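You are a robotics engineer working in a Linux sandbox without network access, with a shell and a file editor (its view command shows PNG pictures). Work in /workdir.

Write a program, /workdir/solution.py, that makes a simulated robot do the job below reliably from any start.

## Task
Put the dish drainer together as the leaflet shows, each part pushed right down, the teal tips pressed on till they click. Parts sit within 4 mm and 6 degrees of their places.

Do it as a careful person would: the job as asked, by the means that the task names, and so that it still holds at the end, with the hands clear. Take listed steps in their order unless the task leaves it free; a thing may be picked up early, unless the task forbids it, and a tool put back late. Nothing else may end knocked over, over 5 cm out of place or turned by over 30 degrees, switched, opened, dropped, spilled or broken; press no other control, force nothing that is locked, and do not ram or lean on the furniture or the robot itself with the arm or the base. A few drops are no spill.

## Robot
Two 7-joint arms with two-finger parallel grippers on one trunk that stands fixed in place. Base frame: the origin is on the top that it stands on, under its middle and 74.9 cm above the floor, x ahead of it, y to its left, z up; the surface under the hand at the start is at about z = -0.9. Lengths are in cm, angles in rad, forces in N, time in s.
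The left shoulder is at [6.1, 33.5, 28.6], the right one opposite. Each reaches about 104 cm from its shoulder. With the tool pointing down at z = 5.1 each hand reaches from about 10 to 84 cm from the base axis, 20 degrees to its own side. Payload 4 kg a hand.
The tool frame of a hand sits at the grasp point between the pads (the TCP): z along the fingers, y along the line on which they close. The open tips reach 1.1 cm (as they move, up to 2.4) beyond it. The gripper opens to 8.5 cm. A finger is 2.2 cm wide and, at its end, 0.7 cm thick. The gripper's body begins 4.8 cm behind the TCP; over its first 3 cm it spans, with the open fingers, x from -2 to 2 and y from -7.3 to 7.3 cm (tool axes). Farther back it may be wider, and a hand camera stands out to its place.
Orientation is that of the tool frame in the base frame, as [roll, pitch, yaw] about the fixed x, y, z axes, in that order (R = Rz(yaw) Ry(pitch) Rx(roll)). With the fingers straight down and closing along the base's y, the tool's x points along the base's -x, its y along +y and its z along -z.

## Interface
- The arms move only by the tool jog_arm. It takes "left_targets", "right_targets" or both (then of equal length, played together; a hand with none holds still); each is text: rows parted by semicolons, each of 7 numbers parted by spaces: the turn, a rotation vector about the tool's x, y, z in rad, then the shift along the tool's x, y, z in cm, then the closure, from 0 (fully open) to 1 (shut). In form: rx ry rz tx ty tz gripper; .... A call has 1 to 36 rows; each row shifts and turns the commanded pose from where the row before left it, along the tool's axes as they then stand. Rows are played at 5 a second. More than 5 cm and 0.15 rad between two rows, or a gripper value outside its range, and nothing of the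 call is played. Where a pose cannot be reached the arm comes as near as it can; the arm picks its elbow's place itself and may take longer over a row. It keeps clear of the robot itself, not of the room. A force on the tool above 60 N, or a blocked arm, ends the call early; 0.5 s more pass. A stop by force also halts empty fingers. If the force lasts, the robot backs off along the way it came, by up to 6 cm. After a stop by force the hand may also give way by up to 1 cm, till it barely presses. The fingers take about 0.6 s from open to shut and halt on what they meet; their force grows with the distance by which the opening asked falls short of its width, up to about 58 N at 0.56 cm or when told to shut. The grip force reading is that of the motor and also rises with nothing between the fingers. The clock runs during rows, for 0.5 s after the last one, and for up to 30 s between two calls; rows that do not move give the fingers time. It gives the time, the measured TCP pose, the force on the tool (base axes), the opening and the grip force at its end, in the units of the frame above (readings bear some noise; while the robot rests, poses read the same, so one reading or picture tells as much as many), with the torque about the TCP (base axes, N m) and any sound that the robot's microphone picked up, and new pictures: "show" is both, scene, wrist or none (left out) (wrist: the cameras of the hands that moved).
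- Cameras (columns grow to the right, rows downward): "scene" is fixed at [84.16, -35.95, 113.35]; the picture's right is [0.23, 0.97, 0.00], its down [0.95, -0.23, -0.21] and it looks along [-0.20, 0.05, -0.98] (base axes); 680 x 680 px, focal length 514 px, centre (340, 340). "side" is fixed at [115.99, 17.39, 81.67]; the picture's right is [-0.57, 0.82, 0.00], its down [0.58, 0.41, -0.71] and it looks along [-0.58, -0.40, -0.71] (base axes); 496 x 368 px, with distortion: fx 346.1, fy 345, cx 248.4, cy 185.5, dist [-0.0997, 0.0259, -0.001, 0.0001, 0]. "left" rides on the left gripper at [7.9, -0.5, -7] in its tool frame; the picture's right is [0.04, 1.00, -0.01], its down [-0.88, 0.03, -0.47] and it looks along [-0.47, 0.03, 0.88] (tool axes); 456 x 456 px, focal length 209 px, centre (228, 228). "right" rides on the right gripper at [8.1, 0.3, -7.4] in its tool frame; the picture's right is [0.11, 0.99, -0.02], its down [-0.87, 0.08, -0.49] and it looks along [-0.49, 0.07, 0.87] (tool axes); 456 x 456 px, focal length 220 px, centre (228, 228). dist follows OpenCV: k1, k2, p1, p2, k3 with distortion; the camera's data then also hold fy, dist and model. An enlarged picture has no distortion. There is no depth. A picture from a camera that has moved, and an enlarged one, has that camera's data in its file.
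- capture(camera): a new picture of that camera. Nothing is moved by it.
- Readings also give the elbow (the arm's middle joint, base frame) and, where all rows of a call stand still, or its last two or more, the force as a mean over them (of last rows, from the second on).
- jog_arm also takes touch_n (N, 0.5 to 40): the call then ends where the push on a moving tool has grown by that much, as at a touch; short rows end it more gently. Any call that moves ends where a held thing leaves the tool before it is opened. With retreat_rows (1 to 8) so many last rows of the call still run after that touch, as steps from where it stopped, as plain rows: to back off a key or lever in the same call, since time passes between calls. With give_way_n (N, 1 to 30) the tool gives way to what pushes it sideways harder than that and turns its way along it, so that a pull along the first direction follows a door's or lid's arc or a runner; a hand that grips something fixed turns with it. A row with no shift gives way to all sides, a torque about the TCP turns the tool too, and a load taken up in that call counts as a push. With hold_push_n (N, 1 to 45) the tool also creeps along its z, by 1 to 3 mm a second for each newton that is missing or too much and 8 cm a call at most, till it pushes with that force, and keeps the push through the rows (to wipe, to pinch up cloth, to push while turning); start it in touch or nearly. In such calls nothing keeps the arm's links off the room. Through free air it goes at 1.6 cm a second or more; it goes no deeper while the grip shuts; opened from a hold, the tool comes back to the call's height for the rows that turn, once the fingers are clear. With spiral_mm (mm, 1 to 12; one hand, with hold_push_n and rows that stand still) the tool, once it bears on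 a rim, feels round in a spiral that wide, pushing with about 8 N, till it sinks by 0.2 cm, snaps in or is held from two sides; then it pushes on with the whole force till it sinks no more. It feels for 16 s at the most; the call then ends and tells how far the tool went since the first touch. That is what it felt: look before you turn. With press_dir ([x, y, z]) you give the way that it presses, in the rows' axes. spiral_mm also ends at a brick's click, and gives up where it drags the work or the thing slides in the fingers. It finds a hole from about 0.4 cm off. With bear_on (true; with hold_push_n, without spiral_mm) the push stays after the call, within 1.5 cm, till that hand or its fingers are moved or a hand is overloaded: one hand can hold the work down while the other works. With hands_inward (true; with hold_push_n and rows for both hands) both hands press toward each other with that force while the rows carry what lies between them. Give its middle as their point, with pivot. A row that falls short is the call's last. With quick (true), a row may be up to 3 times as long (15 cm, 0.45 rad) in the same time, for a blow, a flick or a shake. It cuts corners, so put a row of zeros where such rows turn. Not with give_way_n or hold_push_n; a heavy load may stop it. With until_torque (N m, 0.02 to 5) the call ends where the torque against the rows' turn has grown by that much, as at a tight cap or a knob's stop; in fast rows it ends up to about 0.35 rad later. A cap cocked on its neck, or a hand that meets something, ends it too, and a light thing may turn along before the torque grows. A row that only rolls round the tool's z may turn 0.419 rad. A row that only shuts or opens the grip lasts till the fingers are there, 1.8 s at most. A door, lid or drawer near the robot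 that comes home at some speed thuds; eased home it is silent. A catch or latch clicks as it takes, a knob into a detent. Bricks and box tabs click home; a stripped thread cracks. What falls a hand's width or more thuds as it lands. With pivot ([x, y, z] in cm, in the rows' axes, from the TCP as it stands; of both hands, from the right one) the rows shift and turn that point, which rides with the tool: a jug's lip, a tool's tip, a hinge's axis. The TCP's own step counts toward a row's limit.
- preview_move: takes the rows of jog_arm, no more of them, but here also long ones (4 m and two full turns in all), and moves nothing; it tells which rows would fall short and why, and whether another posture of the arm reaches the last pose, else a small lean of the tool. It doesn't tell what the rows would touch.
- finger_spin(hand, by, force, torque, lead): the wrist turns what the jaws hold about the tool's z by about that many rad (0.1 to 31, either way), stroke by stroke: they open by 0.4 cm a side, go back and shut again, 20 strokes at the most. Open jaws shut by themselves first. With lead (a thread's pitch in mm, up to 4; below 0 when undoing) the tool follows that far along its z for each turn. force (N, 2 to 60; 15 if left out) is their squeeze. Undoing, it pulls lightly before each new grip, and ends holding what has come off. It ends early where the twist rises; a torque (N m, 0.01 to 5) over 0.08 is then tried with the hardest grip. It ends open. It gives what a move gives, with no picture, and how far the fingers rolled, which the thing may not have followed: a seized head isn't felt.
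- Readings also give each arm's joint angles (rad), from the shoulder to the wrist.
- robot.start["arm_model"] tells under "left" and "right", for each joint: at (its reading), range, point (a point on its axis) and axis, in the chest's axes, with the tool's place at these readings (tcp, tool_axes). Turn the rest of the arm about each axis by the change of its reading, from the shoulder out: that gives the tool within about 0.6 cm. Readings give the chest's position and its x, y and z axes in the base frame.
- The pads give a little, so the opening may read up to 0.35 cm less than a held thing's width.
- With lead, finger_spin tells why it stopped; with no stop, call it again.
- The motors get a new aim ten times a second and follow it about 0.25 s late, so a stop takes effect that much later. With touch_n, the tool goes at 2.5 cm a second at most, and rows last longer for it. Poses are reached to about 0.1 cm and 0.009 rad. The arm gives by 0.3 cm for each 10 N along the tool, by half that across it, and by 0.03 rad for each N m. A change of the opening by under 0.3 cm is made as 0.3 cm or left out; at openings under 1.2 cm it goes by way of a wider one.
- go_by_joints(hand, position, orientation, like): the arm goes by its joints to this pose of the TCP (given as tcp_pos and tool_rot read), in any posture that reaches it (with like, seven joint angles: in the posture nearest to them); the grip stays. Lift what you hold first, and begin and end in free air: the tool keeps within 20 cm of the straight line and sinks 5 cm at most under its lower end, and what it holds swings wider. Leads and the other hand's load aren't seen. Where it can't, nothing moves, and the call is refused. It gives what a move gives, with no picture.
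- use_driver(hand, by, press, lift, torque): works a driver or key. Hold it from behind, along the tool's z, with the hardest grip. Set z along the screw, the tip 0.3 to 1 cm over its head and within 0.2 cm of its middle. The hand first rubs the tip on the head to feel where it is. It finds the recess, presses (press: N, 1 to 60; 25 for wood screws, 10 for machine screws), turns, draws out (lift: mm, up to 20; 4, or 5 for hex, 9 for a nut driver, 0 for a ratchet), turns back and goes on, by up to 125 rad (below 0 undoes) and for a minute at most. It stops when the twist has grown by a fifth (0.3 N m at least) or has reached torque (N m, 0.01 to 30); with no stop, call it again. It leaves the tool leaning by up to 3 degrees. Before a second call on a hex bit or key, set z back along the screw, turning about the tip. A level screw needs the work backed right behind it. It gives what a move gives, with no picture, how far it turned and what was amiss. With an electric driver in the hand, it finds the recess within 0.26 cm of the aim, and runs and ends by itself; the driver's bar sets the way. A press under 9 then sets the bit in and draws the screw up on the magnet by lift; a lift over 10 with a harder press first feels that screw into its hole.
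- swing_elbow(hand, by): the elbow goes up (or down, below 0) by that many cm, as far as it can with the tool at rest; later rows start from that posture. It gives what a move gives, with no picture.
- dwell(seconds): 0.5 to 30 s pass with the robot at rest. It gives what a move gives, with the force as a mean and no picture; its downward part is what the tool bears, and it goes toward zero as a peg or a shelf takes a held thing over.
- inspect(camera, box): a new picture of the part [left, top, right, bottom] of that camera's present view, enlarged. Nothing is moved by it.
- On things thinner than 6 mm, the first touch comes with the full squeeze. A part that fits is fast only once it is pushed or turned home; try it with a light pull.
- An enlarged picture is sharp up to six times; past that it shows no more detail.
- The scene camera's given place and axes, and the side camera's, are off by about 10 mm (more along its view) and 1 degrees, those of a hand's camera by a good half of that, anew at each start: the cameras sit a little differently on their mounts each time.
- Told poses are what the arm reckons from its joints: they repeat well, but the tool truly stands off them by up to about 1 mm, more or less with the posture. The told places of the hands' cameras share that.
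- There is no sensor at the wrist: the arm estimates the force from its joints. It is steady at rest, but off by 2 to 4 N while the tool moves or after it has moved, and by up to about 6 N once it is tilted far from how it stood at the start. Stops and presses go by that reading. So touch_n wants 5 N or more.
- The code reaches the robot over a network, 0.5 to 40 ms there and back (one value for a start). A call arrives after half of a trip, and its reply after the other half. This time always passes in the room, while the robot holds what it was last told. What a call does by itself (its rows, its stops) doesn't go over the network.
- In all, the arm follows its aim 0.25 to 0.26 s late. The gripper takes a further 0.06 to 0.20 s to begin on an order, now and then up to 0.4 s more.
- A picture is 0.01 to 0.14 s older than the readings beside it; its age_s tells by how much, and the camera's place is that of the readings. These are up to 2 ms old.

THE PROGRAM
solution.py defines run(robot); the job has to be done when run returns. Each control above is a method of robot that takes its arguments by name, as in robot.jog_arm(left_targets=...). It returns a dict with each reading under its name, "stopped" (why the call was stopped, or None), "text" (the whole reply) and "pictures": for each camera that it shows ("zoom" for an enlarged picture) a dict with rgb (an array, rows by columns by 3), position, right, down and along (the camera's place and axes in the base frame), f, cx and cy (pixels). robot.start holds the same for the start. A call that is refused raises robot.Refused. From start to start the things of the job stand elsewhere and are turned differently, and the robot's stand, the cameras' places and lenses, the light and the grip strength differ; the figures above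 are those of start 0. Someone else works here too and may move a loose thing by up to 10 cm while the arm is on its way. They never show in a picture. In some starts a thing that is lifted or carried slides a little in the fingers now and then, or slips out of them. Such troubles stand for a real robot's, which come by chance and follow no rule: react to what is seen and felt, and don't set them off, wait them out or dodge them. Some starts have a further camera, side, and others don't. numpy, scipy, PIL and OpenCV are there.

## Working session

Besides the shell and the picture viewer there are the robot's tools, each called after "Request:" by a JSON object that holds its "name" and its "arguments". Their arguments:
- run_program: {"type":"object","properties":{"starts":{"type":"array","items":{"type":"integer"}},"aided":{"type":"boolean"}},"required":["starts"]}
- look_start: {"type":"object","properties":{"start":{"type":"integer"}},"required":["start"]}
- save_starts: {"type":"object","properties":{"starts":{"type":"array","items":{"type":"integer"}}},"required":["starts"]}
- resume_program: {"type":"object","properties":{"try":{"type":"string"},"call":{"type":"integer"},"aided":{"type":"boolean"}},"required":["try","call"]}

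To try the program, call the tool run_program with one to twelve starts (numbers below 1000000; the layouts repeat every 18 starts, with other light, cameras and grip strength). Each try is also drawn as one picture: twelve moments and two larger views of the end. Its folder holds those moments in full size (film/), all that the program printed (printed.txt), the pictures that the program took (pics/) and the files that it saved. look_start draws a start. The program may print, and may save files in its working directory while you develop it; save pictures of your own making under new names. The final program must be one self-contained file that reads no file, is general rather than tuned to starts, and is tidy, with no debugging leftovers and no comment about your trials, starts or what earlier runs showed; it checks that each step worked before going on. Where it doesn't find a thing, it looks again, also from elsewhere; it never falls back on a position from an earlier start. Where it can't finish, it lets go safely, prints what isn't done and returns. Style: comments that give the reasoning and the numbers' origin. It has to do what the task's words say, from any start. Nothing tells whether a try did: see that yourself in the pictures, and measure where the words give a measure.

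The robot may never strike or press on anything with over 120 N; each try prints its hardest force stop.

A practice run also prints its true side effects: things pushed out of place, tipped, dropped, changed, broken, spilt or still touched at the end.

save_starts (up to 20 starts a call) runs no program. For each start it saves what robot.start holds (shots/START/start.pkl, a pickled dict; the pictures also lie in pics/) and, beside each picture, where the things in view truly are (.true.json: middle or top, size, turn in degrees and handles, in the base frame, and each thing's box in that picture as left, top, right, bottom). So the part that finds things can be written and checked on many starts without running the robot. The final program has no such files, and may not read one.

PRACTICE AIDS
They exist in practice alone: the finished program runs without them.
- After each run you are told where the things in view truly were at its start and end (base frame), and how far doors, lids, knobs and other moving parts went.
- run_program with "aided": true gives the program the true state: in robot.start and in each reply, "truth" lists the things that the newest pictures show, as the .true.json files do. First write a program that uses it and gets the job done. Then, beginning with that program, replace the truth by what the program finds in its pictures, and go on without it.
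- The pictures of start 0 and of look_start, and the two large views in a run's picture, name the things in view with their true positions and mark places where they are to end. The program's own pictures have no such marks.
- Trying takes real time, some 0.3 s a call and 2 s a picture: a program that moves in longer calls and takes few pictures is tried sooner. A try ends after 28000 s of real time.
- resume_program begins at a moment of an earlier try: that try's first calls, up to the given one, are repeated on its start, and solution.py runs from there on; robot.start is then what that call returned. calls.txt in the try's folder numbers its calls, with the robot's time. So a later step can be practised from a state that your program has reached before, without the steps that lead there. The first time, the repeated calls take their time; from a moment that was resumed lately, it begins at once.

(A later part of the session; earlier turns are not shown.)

View /tmp/m.png

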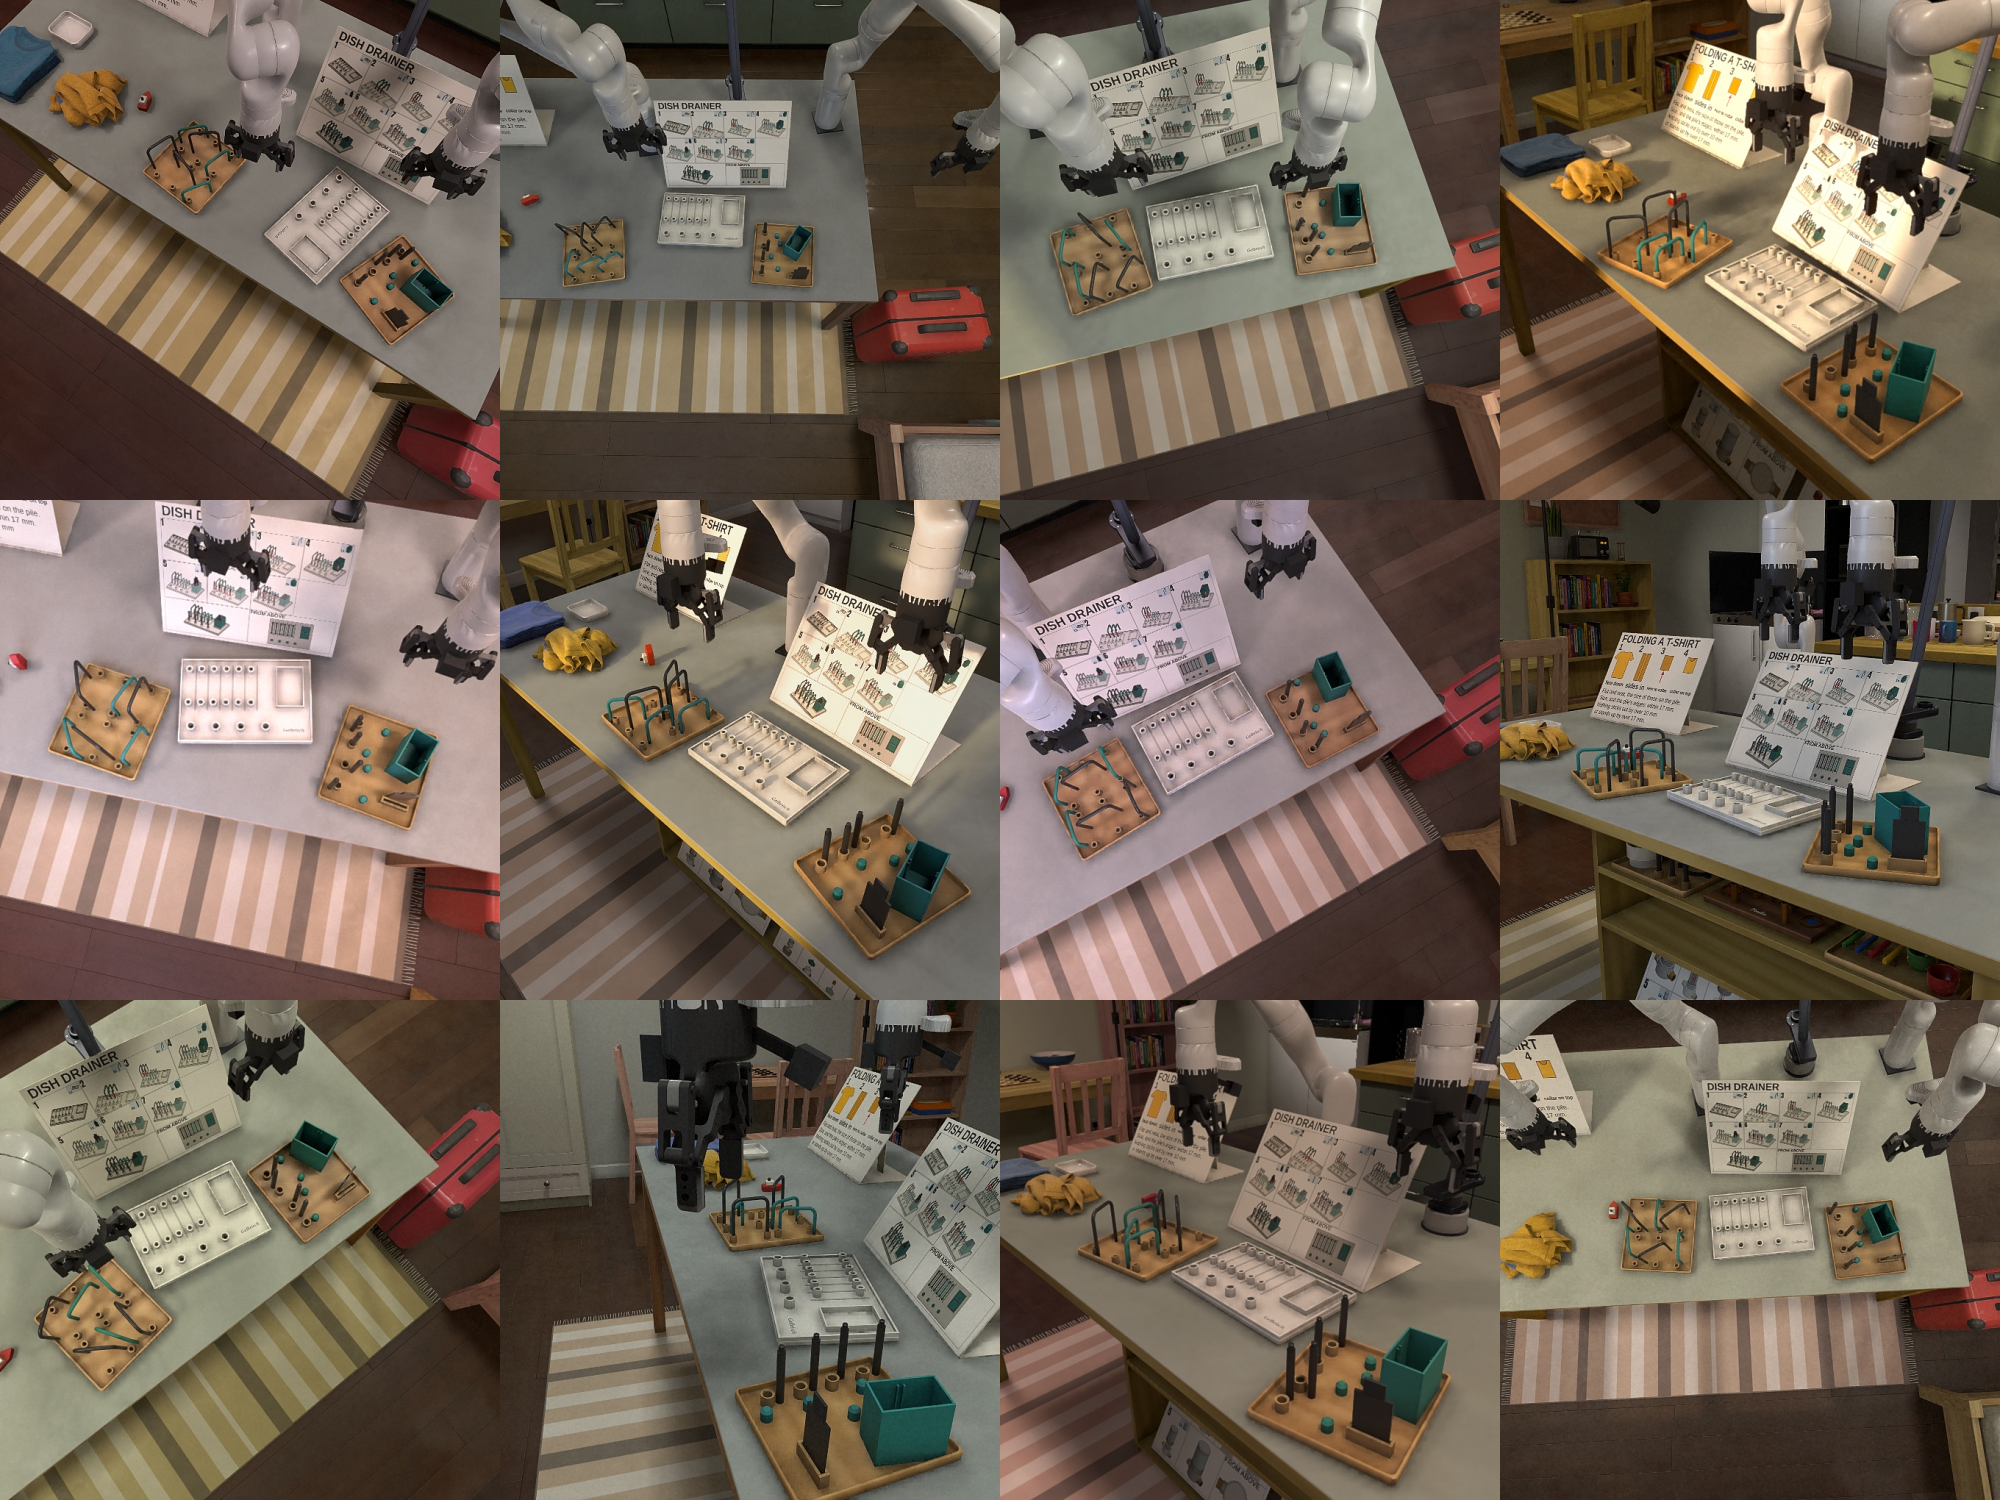

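Request:
{"name": "run_program", "arguments": {"starts": [0], "aided": true}}

```text
start 0: the program ran to its end; ended at 0 s after 8 calls; force stops 0; side effects: none; picture: runs/002_start0/film.png
truly, at the start (base frame, cm): drainer base middle [53.0, -26.4, 0.7], turned 82.0 degrees; tall black hoop middle [43.4, -63.4, 5.0], turned -64.0 degrees; tall black hoop middle [56.0, -59.5, 5.0], turned 16.0 degrees; tall black hoop middle [46.3, -51.5, 5.0], turned -157.0 degrees; low teal hoop middle [50.5, -66.2, 3.2], turned -94.0 degrees; low teal hoop middle [44.0, -56.4, 3.2], turned -106.0 degrees; low teal hoop middle [55.7, -52.1, 3.2], turned -103.0 degrees; black peg middle [72.2, -4.5, 4.5], turned 10.0 degrees; black peg middle [67.6, -1.9, 4.5], turned 67.0 degrees; black peg middle [62.6, -1.7, 4.5], turned -170.0 degrees; black peg middle [54.8, -4.5, 4.5], turned 169.0 degrees; cutlery holder middle [62.6, 7.9, 4.0], turned -83.0 degrees; black divider middle [73.5, 8.4, 5.1], turned 83.0 degrees; teal tip middle [71.3, -0.9, 0.5], turned 178.0 degrees; teal tip middle [66.7, 1.7, 0.5], turned 162.0 degrees; teal tip middle [63.0, 2.8, 0.5], turned 111.0 degrees
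truly, at the end (base frame, cm): drainer base middle [53.0, -26.4, 0.7], turned 82.0 degrees; tall black hoop middle [43.4, -63.4, 5.0], turned -64.0 degrees; tall black hoop middle [56.0, -59.5, 5.0], turned 16.0 degrees; tall black hoop middle [46.3, -51.5, 5.0], turned -157.0 degrees; low teal hoop middle [50.5, -66.2, 3.2], turned -94.0 degrees; low teal hoop middle [44.0, -56.4, 3.2], turned -106.0 degrees; low teal hoop middle [55.7, -52.1, 3.2], turned -103.0 degrees; black peg middle [72.2, -4.5, 4.5], turned 10.0 degrees; black peg middle [67.6, -1.9, 4.5], turned 67.0 degrees; black peg middle [62.6, -1.7, 4.5], turned -170.0 degrees; black peg middle [54.8, -4.5, 4.5], turned 169.0 degrees; cutlery holder middle [62.6, 7.9, 4.0], turned -83.0 degrees; black divider middle [73.5, 8.4, 5.1], turned 83.0 degrees; teal tip middle [71.3, -0.9, 0.5], turned 178.0 degrees; teal tip middle [66.7, 1.7, 0.5], turned 162.0 degrees; teal tip middle [63.0, 2.8, 0.5], turned 111.0 degrees
```

```bash
cd /workdir; ls -R runs/002_start0 | head -60; cat runs/002_start0/calls.txt; cat runs/002_start0/pics/001*.json | head -c 600; python3 -c "
import cv2,glob
for f in sorted(glob.glob('runs/002_start0/pics/*zoom*.png')): print(f,cv2.imread(f).shape)"
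```

```text
runs/002_start0:
calls.txt
film
film.png
pics
printed.txt
solution.py

runs/002_start0/film:
00_0s.png
01_0s.png
02_0s.png
03_0s.png
04_0s.png
05_0s.png
06_0s.png
07_0s.png
08_0s.png
09_0s.png
10_0s.png
11_0s.png

runs/002_start0/pics:
000_left.json
000_left.png
000_right.json
000_right.png
000_scene.json
000_scene.png
000_side.json
000_side.png
001_zoom.json
001_zoom.png
002_zoom.json
002_zoom.png
003_zoom.json
003_zoom.png
004_zoom.json
004_zoom.png
005_zoom.json
005_zoom.png
006_zoom.json
006_zoom.png
007_zoom.json
007_zoom.png
008_zoom.json
008_zoom.png
1 0.0 s inspect
2 0.1 s inspect
3 0.1 s inspect
4 0.1 s inspect
5 0.1 s inspect
6 0.1 s inspect
7 0.1 s inspect
8 0.1 s inspect
{"position": [84.16, -35.95, 113.35], "right": [0.2345, 0.9721, 0.0], "down": [0.9504, -0.2293, -0.2101], "along": [-0.2043, 0.0493, -0.9777], "f": 1518.7, "cx": 207.0, "cy": 827.8, "age_s": 0.112}runs/002_start0/pics/001_zoom.png (680, 680, 3)
runs/002_start0/pics/002_zoom.png (680, 680, 3)
runs/002_start0/pics/003_zoom.png (680, 680, 3)
runs/002_start0/pics/004_zoom.png (680, 680, 3)
runs/002_start0/pics/005_zoom.png (680, 680, 3)
runs/002_start0/pics/006_zoom.png (680, 680, 3)
runs/002_start0/pics/007_zoom.png (680, 680, 3)
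runs/002_start0/pics/008_zoom.png (680, 680, 3)
```

```bash
cd /workdir; mkdir -p dev; cat > dev/mont.py <<'E'
import sys,cv2,numpy as np
# usage: mont.py out cols size files...
out,cols,size=sys.argv[1],int(sys.argv[2]),int(sys.argv[3])
ims=[]
for f in sys.argv[4:]:
    im=cv2.imread(f); h,w=im.shape[:2]; s=size/max(h,w)
    im=cv2.resize(im,(round(w*s),round(h*s)),interpolation=cv2.INTER_AREA if s<1 else cv2.INTER_CUBIC)
    c=np.zeros((size,size,3),np.uint8); c[:im.shape[0],:im.shape[1]]=im
    cv2.putText(c,'/'.join(f.split('/')[-3::2])[-34:],(3,12),0,0.4,(0,255,255),1)
    ims.append(c)
while len(ims)%cols: ims.append(np.zeros_like(ims[0]))
cv2.imwrite(out,np.vstack([np.hstack(ims[i:i+cols]) for i in range(0,len(ims),cols)]))
E
python3 dev/mont.py /tmp/m.png 2 680 runs/002_start0/pics/00[2345]_zoom.png; python3 dev/mont.py /tmp/m2.png 3 680 runs/002_start0/pics/00[678]_zoom.png
```

```text
(no output)
```

View /tmp/m.png

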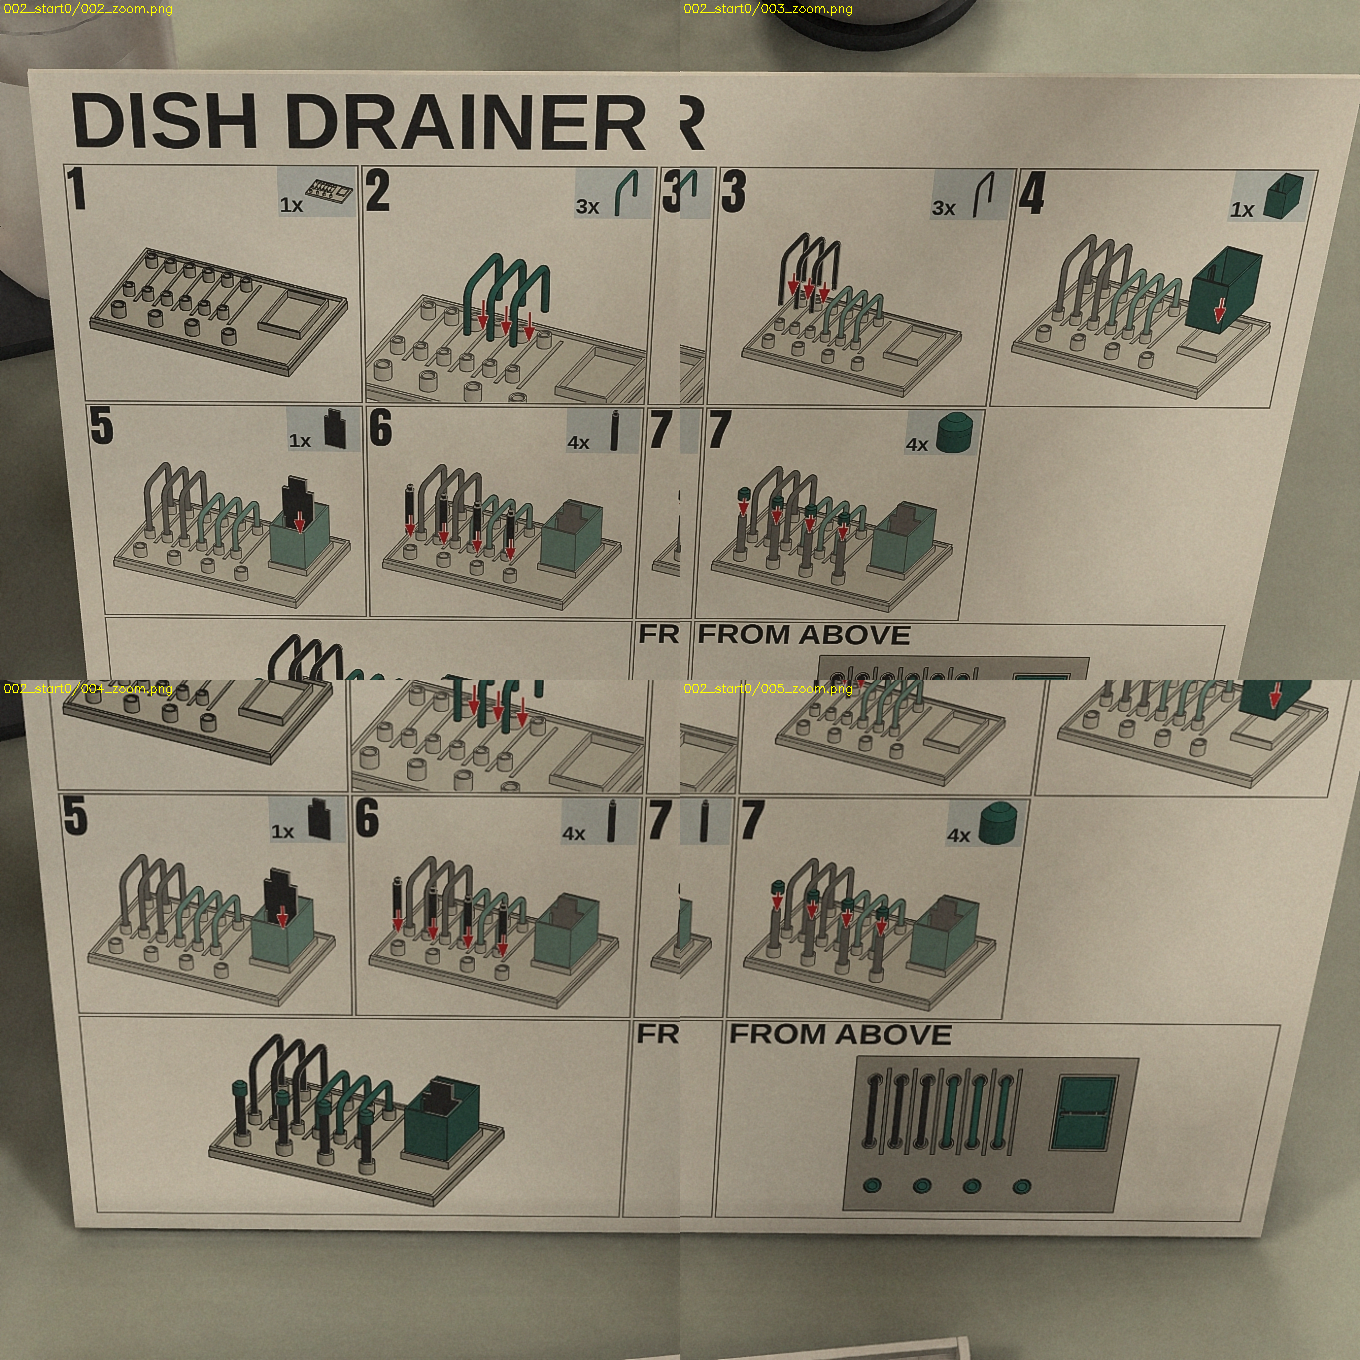

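View /tmp/m2.png

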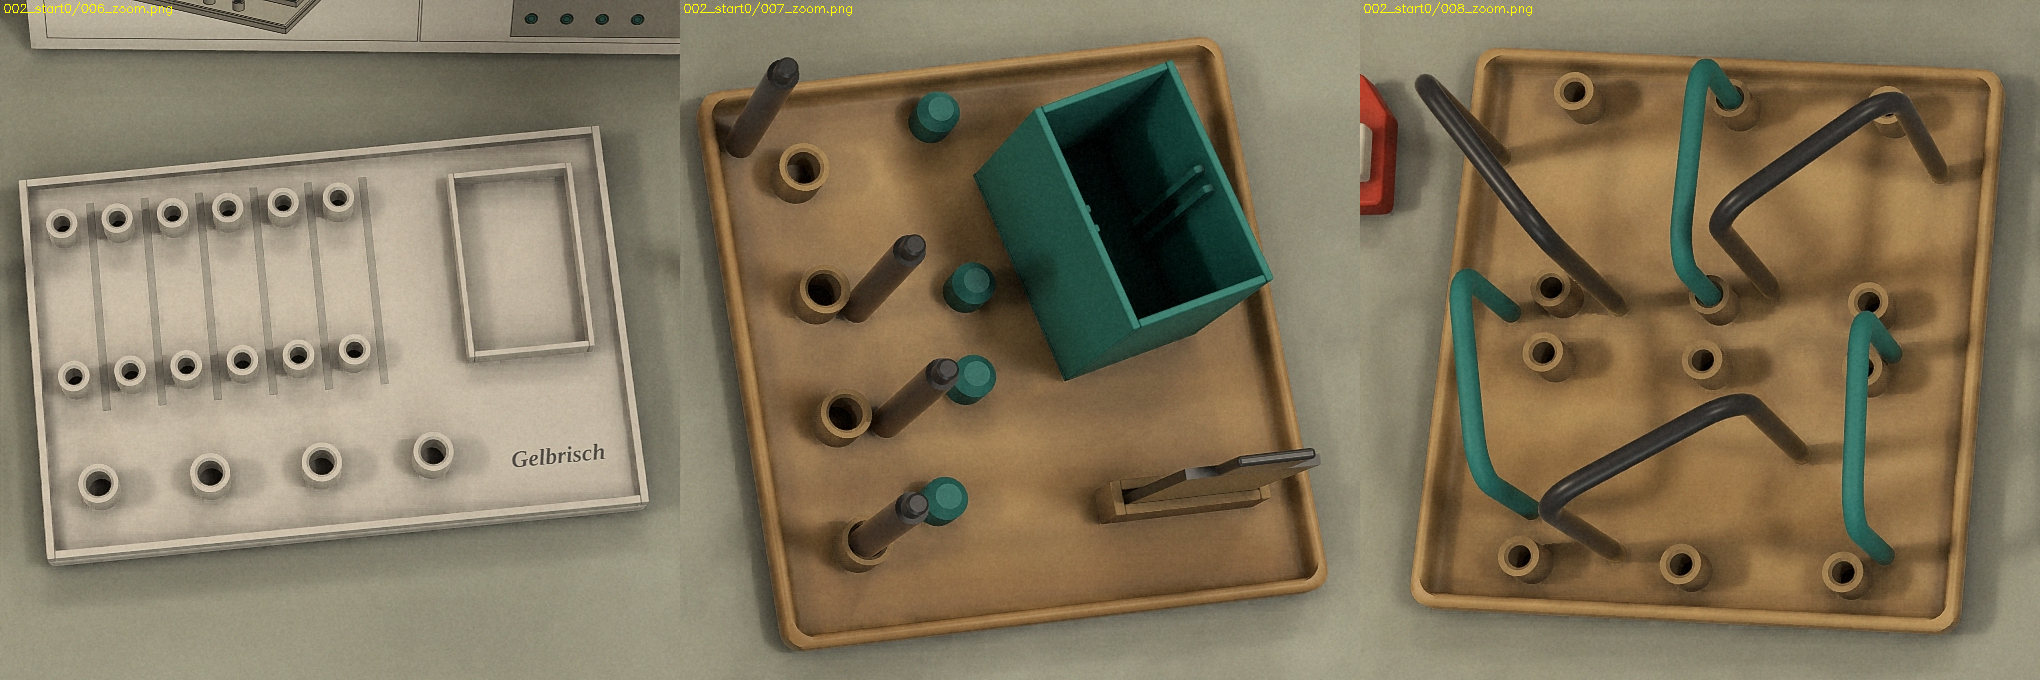

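Request:
{"name": "save_starts", "arguments": {"starts": [18,19,20,21,22,23,24,25,26,27,28,29,30,31,32,33,34,35,36,42]}}

```text
shots/18: start.pkl, pics/000_scene.true.json, pics/000_right.true.json, pics/000_left.true.json, pics/000_side.true.json
shots/19: start.pkl, pics/000_scene.true.json, pics/000_right.true.json, pics/000_left.true.json, pics/000_side.true.json
shots/20: start.pkl, pics/000_scene.true.json, pics/000_right.true.json, pics/000_left.true.json, pics/000_side.true.json
shots/21: start.pkl, pics/000_scene.true.json, pics/000_right.true.json, pics/000_left.true.json, pics/000_side.true.json
shots/22: start.pkl, pics/000_scene.true.json, pics/000_right.true.json, pics/000_left.true.json, pics/000_side.true.json
shots/23: start.pkl, pics/000_scene.true.json, pics/000_right.true.json, pics/000_left.true.json, pics/000_side.true.json
shots/24: start.pkl, pics/000_scene.true.json, pics/000_right.true.json, pics/000_left.true.json, pics/000_side.true.json
shots/25: start.pkl, pics/000_scene.true.json, pics/000_right.true.json, pics/000_left.true.json, pics/000_side.true.json
shots/26: start.pkl, pics/000_scene.true.json, pics/000_right.true.json, pics/000_left.true.json, pics/000_side.true.json
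shots/27: start.pkl, pics/000_scene.true.json, pics/000_right.true.json, pics/000_left.true.json, pics/000_side.true.json
shots/28: start.pkl, pics/000_scene.true.json, pics/000_right.true.json, pics/000_left.true.json, pics/000_side.true.json
shots/29: start.pkl, pics/000_scene.true.json, pics/000_right.true.json, pics/000_left.true.json, pics/000_side.true.json
shots/30: start.pkl, pics/000_scene.true.json, pics/000_right.true.json, pics/000_left.true.json, pics/000_side.true.json
shots/31: start.pkl, pics/000_scene.true.json, pics/000_right.true.json, pics/000_left.true.json, pics/000_side.true.json
shots/32: start.pkl, pics/000_scene.true.json, pics/000_right.true.json, pics/000_left.true.json, pics/000_side.true.json
shots/33: start.pkl, pics/000_scene.true.json, pics/000_right.true.json, pics/000_left.true.json, pics/000_side.true.json
shots/34: start.pkl, pics/000_scene.true.json, pics/000_right.true.json, pics/000_left.true.json, pics/000_side.true.json
shots/35: start.pkl, pics/000_scene.true.json, pics/000_right.true.json, pics/000_left.true.json, pics/000_side.true.json
shots/36: start.pkl, pics/000_scene.true.json, pics/000_right.true.json, pics/000_left.true.json, pics/000_side.true.json
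shots/42: start.pkl, pics/000_scene.true.json, pics/000_right.true.json, pics/000_left.true.json, pics/000_side.true.json
```

```bash
cd /workdir; cat > dev/common.py <<'E'
import json,pickle,numpy as np,glob,os,cv2
def starts(): return sorted(int(x) for x in os.listdir('/workdir/shots'))
def load(i): return pickle.load(open(f'/workdir/shots/{i}/start.pkl','rb'))
def truth(i):
    th={}
    for f in glob.glob(f'/workdir/shots/{i}/pics/*.true.json'):
        for t in json.load(open(f))['things']:
            th[(t['name'],tuple(t['centre']))]=t
    return list(th.values())
def loadpic(f):
    f=f.replace('.png','')
    p=json.load(open(f+'.json'))
    for k in ('position','right','down','along','dist'):
        if k in p: p[k]=np.array(p[k],float)
    p['rgb']=cv2.imread(f+'.png')[:,:,::-1].copy()
    return p
def mont(ims,cols,out,rgb=True):
    h=max(i.shape[0] for i in ims); w=max(i.shape[1] for i in ims)
    L=[]
    for i in ims:
        if i.ndim==2: i=np.dstack([i]*3)
        c=np.zeros((h,w,3),np.uint8); c[:i.shape[0],:i.shape[1]]=i; L.append(c)
    while len(L)%cols: L.append(np.zeros_like(L[0]))
    m=np.vstack([np.hstack(L[i:i+cols]) for i in range(0,len(L),cols)])
    cv2.imwrite(out,m[:,:,::-1] if rgb else m)
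E
cd dev; python3 - <<'E'
from common import *
for i in sorted(starts(),key=lambda i:(i%18,i)):
    s=load(i); T=truth(i)
    g=lambda n:[t for t in T if t['name']==n]
    b=g('drainer base')[0]; h=g('cutlery holder')[0]; 
    hp=np.array([t['centre'] for t in T if 'hoop' in t['name']])
    print(i,len(T),'base',b['centre'],b['yaw'],b['size'][0],'hold',h['centre'][:2],h['yaw'],'hoops',hp.mean(0)[:2].round(0),'tilt',[(t['name'][-5:],t['tilt']) for t in T if t['tilt']>4],'cam',s['pictures']['scene']['position'].round(0),'side' in s['pictures'])
E
```

```text
0 16 base [53.0, -26.4, 0.7] 82.0 31.1 hold [62.6, 7.9] -83.0 hoops [ 49. -58.] tilt [] cam [ 84. -36. 113.] True
18 16 base [53.0, -26.4, 0.7] 82.0 31.1 hold [62.6, 7.9] -83.0 hoops [ 49. -58.] tilt [] cam [ 87. -43. 120.] True
36 16 base [53.0, -26.4, 0.7] 82.0 31.1 hold [62.6, 7.9] -83.0 hoops [ 49. -58.] tilt [] cam [104.  -6. 120.] True
1 16 base [49.9, -9.2, 0.7] 84.0 30.0 hold [48.4, 30.1] -58.0 hoops [ 61. -40.] tilt [] cam [ 79.  25. 100.] True
19 16 base [49.9, -9.2, 0.7] 84.0 30.0 hold [48.4, 30.1] -58.0 hoops [ 61. -40.] tilt [] cam [106.  86.  90.] True
2 16 base [42.2, 2.1, 0.8] 84.0 28.2 hold [48.3, 41.1] 93.0 hoops [ 50. -31.] tilt [] cam [105.  62.  64.] True
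20 16 base [42.2, 2.1, 0.8] 84.0 28.2 hold [48.3, 41.1] 93.0 hoops [ 50. -31.] tilt [] cam [92. 70. 65.] True
3 16 base [56.9, 0.9, 1.4] 101.0 28.9 hold [53.7, 39.6] 137.0 hoops [ 67. -25.] tilt [] cam [ 95.  17. 100.] True
21 16 base [56.9, 0.9, 1.4] 101.0 28.9 hold [53.7, 39.6] 137.0 hoops [ 67. -25.] tilt [] cam [ 94.  15. 101.] True
4 16 base [60.7, -4.0, 1.1] 100.0 31.1 hold [54.1, 29.1] 16.0 hoops [ 71. -36.] tilt [] cam [103.   5. 107.] True
22 16 base [60.7, -4.0, 1.1] 100.0 31.1 hold [54.1, 29.1] 16.0 hoops [ 71. -36.] tilt [] cam [ 61. -28. 120.] True
5 16 base [46.0, -3.8, 0.7] 94.0 29.7 hold [53.5, 32.3] -94.0 hoops [ 51. -36.] tilt [] cam [ 79.  12. 104.] True
23 16 base [46.0, -3.8, 0.7] 94.0 29.7 hold [53.5, 32.3] -94.0 hoops [ 51. -36.] tilt [] cam [ 82.  -1. 105.] True
6 16 base [48.2, -2.1, 1.4] -23.0 29.0 hold [57.2, 25.9] 158.0 hoops [ 45. -42.] tilt [] cam [ 91.  -5. 102.] True
24 16 base [48.2, -2.1, 1.4] -23.0 29.0 hold [57.2, 25.9] 158.0 hoops [ 45. -42.] tilt [] cam [ 82. -31. 103.] True
42 16 base [48.2, -2.1, 1.4] -23.0 29.0 hold [57.2, 25.9] 158.0 hoops [ 45. -42.] tilt [] cam [ 79.  -5. 106.] True
7 16 base [40.5, -18.2, 0.9] 79.0 28.4 hold [55.2, 11.5] 48.0 hoops [ 47. -55.] tilt [] cam [ 96. -10. 117.] True
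25 16 base [40.5, -18.2, 0.9] 79.0 28.4 hold [55.2, 11.5] 48.0 hoops [ 47. -55.] tilt [('vider', 5)] cam [ 71. -36. 113.] True
26 16 base [54.8, -15.5, 1.4] 101.0 28.0 hold [60.8, 19.8] -96.0 hoops [ 62. -47.] tilt [] cam [ 71.  12. 126.] True
9 16 base [48.1, 2.8, 1.2] 89.0 29.5 hold [50.4, 37.6] -103.0 hoops [ 49. -25.] tilt [] cam [ 80.   5. 107.] True
27 16 base [48.1, 2.8, 1.2] 89.0 29.5 hold [50.4, 37.7] -103.0 hoops [ 49. -25.] tilt [] cam [ 76.  30. 103.] True
10 16 base [49.2, -2.9, 1.2] 88.0 31.1 hold [56.3, 32.9] 114.0 hoops [ 58. -34.] tilt [] cam [133.  78.  81.] True
28 16 base [49.2, -2.9, 1.2] 88.0 31.1 hold [56.3, 32.9] 114.0 hoops [ 58. -34.] tilt [] cam [ 81.  -6. 105.] True
11 16 base [56.1, -5.5, 1.1] 111.0 31.1 hold [56.2, 33.7] -101.0 hoops [ 73. -32.] tilt [] cam [ 91.  10. 105.] True
29 16 base [56.1, -5.5, 1.1] 111.0 31.1 hold [56.2, 33.7] -101.0 hoops [ 73. -32.] tilt [] cam [ 92. -25. 102.] True
12 16 base [51.2, -11.8, 0.9] 82.0 29.5 hold [62.0, 26.9] -86.0 hoops [ 53. -41.] tilt [] cam [115.  35.  74.] True
30 16 base [51.2, -11.8, 0.9] 82.0 29.5 hold [62.1, 26.8] -86.0 hoops [ 53. -41.] tilt [] cam [ 93. -21. 101.] True
13 16 base [52.3, -9.9, 0.8] 89.0 31.0 hold [57.9, 25.3] -100.0 hoops [ 54. -40.] tilt [] cam [ 87. -15. 104.] True
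31 16 base [52.3, -9.9, 0.8] 89.0 31.0 hold [57.9, 25.3] -100.0 hoops [ 54. -40.] tilt [] cam [ 90. -23. 103.] True
14 16 base [55.1, 6.4, 1.0] 92.0 28.7 hold [50.1, 39.5] -26.0 hoops [ 64. -24.] tilt [] cam [135. 106.  43.] True
32 16 base [55.1, 6.4, 1.0] 92.0 28.7 hold [50.1, 39.5] -26.0 hoops [ 64. -24.] tilt [] cam [ 85.  -7. 104.] True
15 16 base [46.0, -5.8, 1.3] 80.0 31.3 hold [49.4, 28.3] 111.0 hoops [ 51. -36.] tilt [] cam [ 79. -17. 103.] True
33 16 base [46.0, -5.8, 1.3] 80.0 31.3 hold [49.4, 28.3] 111.0 hoops [ 51. -36.] tilt [] cam [90. 58. 67.] True
16 16 base [44.9, 13.6, 1.1] 114.0 28.3 hold [28.3, 45.1] -62.0 hoops [ 64. -12.] tilt [] cam [29. 99. 49.] True
34 16 base [44.9, 13.6, 1.1] 114.0 28.3 hold [28.3, 45.1] -62.0 hoops [ 64. -12.] tilt [] cam [ 70.  22. 106.] True
17 16 base [53.6, -4.6, 1.2] 94.0 30.8 hold [57.0, 32.7] -75.0 hoops [ 62. -36.] tilt [] cam [113.  68.  54.] True
35 16 base [53.6, -4.7, 1.2] 94.0 30.8 hold [57.0, 32.7] -75.0 hoops [ 61. -36.] tilt [] cam [87. 74. 63.] True
```

```bash
cd /workdir/dev; python3 - <<'E'
from common import *
z=loadpic('../runs/002_start0/pics/001_zoom.png')
cv2.imwrite('/tmp/z.png',z['rgb'][:,:,::-1])
# corners from zooms (scene pixel coords)
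def back(f,uv):
    p=loadpic(f); return np.array([(uv[0]-p['cx'])/p['f'],(uv[1]-p['cy'])/p['f']])
R='../runs/002_start0/pics/'
c=np.array([back(R+'002_zoom',(28,72)),back(R+'003_zoom',(685,78)),back(R+'005_zoom',(583,557)),back(R+'004_zoom',(75,548))])
src=(c*z['f']+[z['cx'],z['cy']]).astype(np.float32)
W,H=480,380
M=cv2.getPerspectiveTransform(src,np.float32([[0,0],[W,0],[W,H],[0,H]]))
ref=cv2.warpPerspective(z['rgb'],M,(W,H))
sift=cv2.SIFT_create()
k0,d0=sift.detectAndCompute(cv2.cvtColor(ref,cv2.COLOR_RGB2GRAY),None)
out=[];HH={}
for i in sorted(starts(),key=lambda i:(i%18,i)):
    s=load(i); im=cv2.resize(s['pictures']['scene']['rgb'],None,fx=2,fy=2,interpolation=cv2.INTER_CUBIC)
    k,d=sift.detectAndCompute(cv2.cvtColor(im,cv2.COLOR_RGB2GRAY),None)
    m=[a for a,b in cv2.BFMatcher().knnMatch(d0,d,k=2) if a.distance<.85*b.distance]
    Hm,inl=cv2.findHomography(np.float32([k0[a.queryIdx].pt for a in m]),np.float32([k[a.trainIdx].pt for a in m]),cv2.RANSAC,3,maxIters=20000)
    w=cv2.warpPerspective(im,Hm,(W,H),flags=cv2.WARP_INVERSE_MAP|cv2.INTER_LINEAR).astype(float)
    w=np.clip(w/np.median(w,axis=(0,1))*220,0,255).astype(np.uint8)
    cv2.putText(w,f'{i} n{inl.sum()}',(300,30),0,.8,(255,0,0),2)
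    HH[i]=(cv2.perspectiveTransform(np.float32([[[0,0],[W,0],[W,H],[0,H]]]),Hm)[0]/2,int(inl.sum()))
    out.append(cv2.resize(w,None,fx=.7,fy=.7,interpolation=cv2.INTER_AREA))
pickle.dump(HH,open('leafH.pkl','wb'))
mont(out[:36],6,'/tmp/m.png')
E
```

```text
(no output)
```

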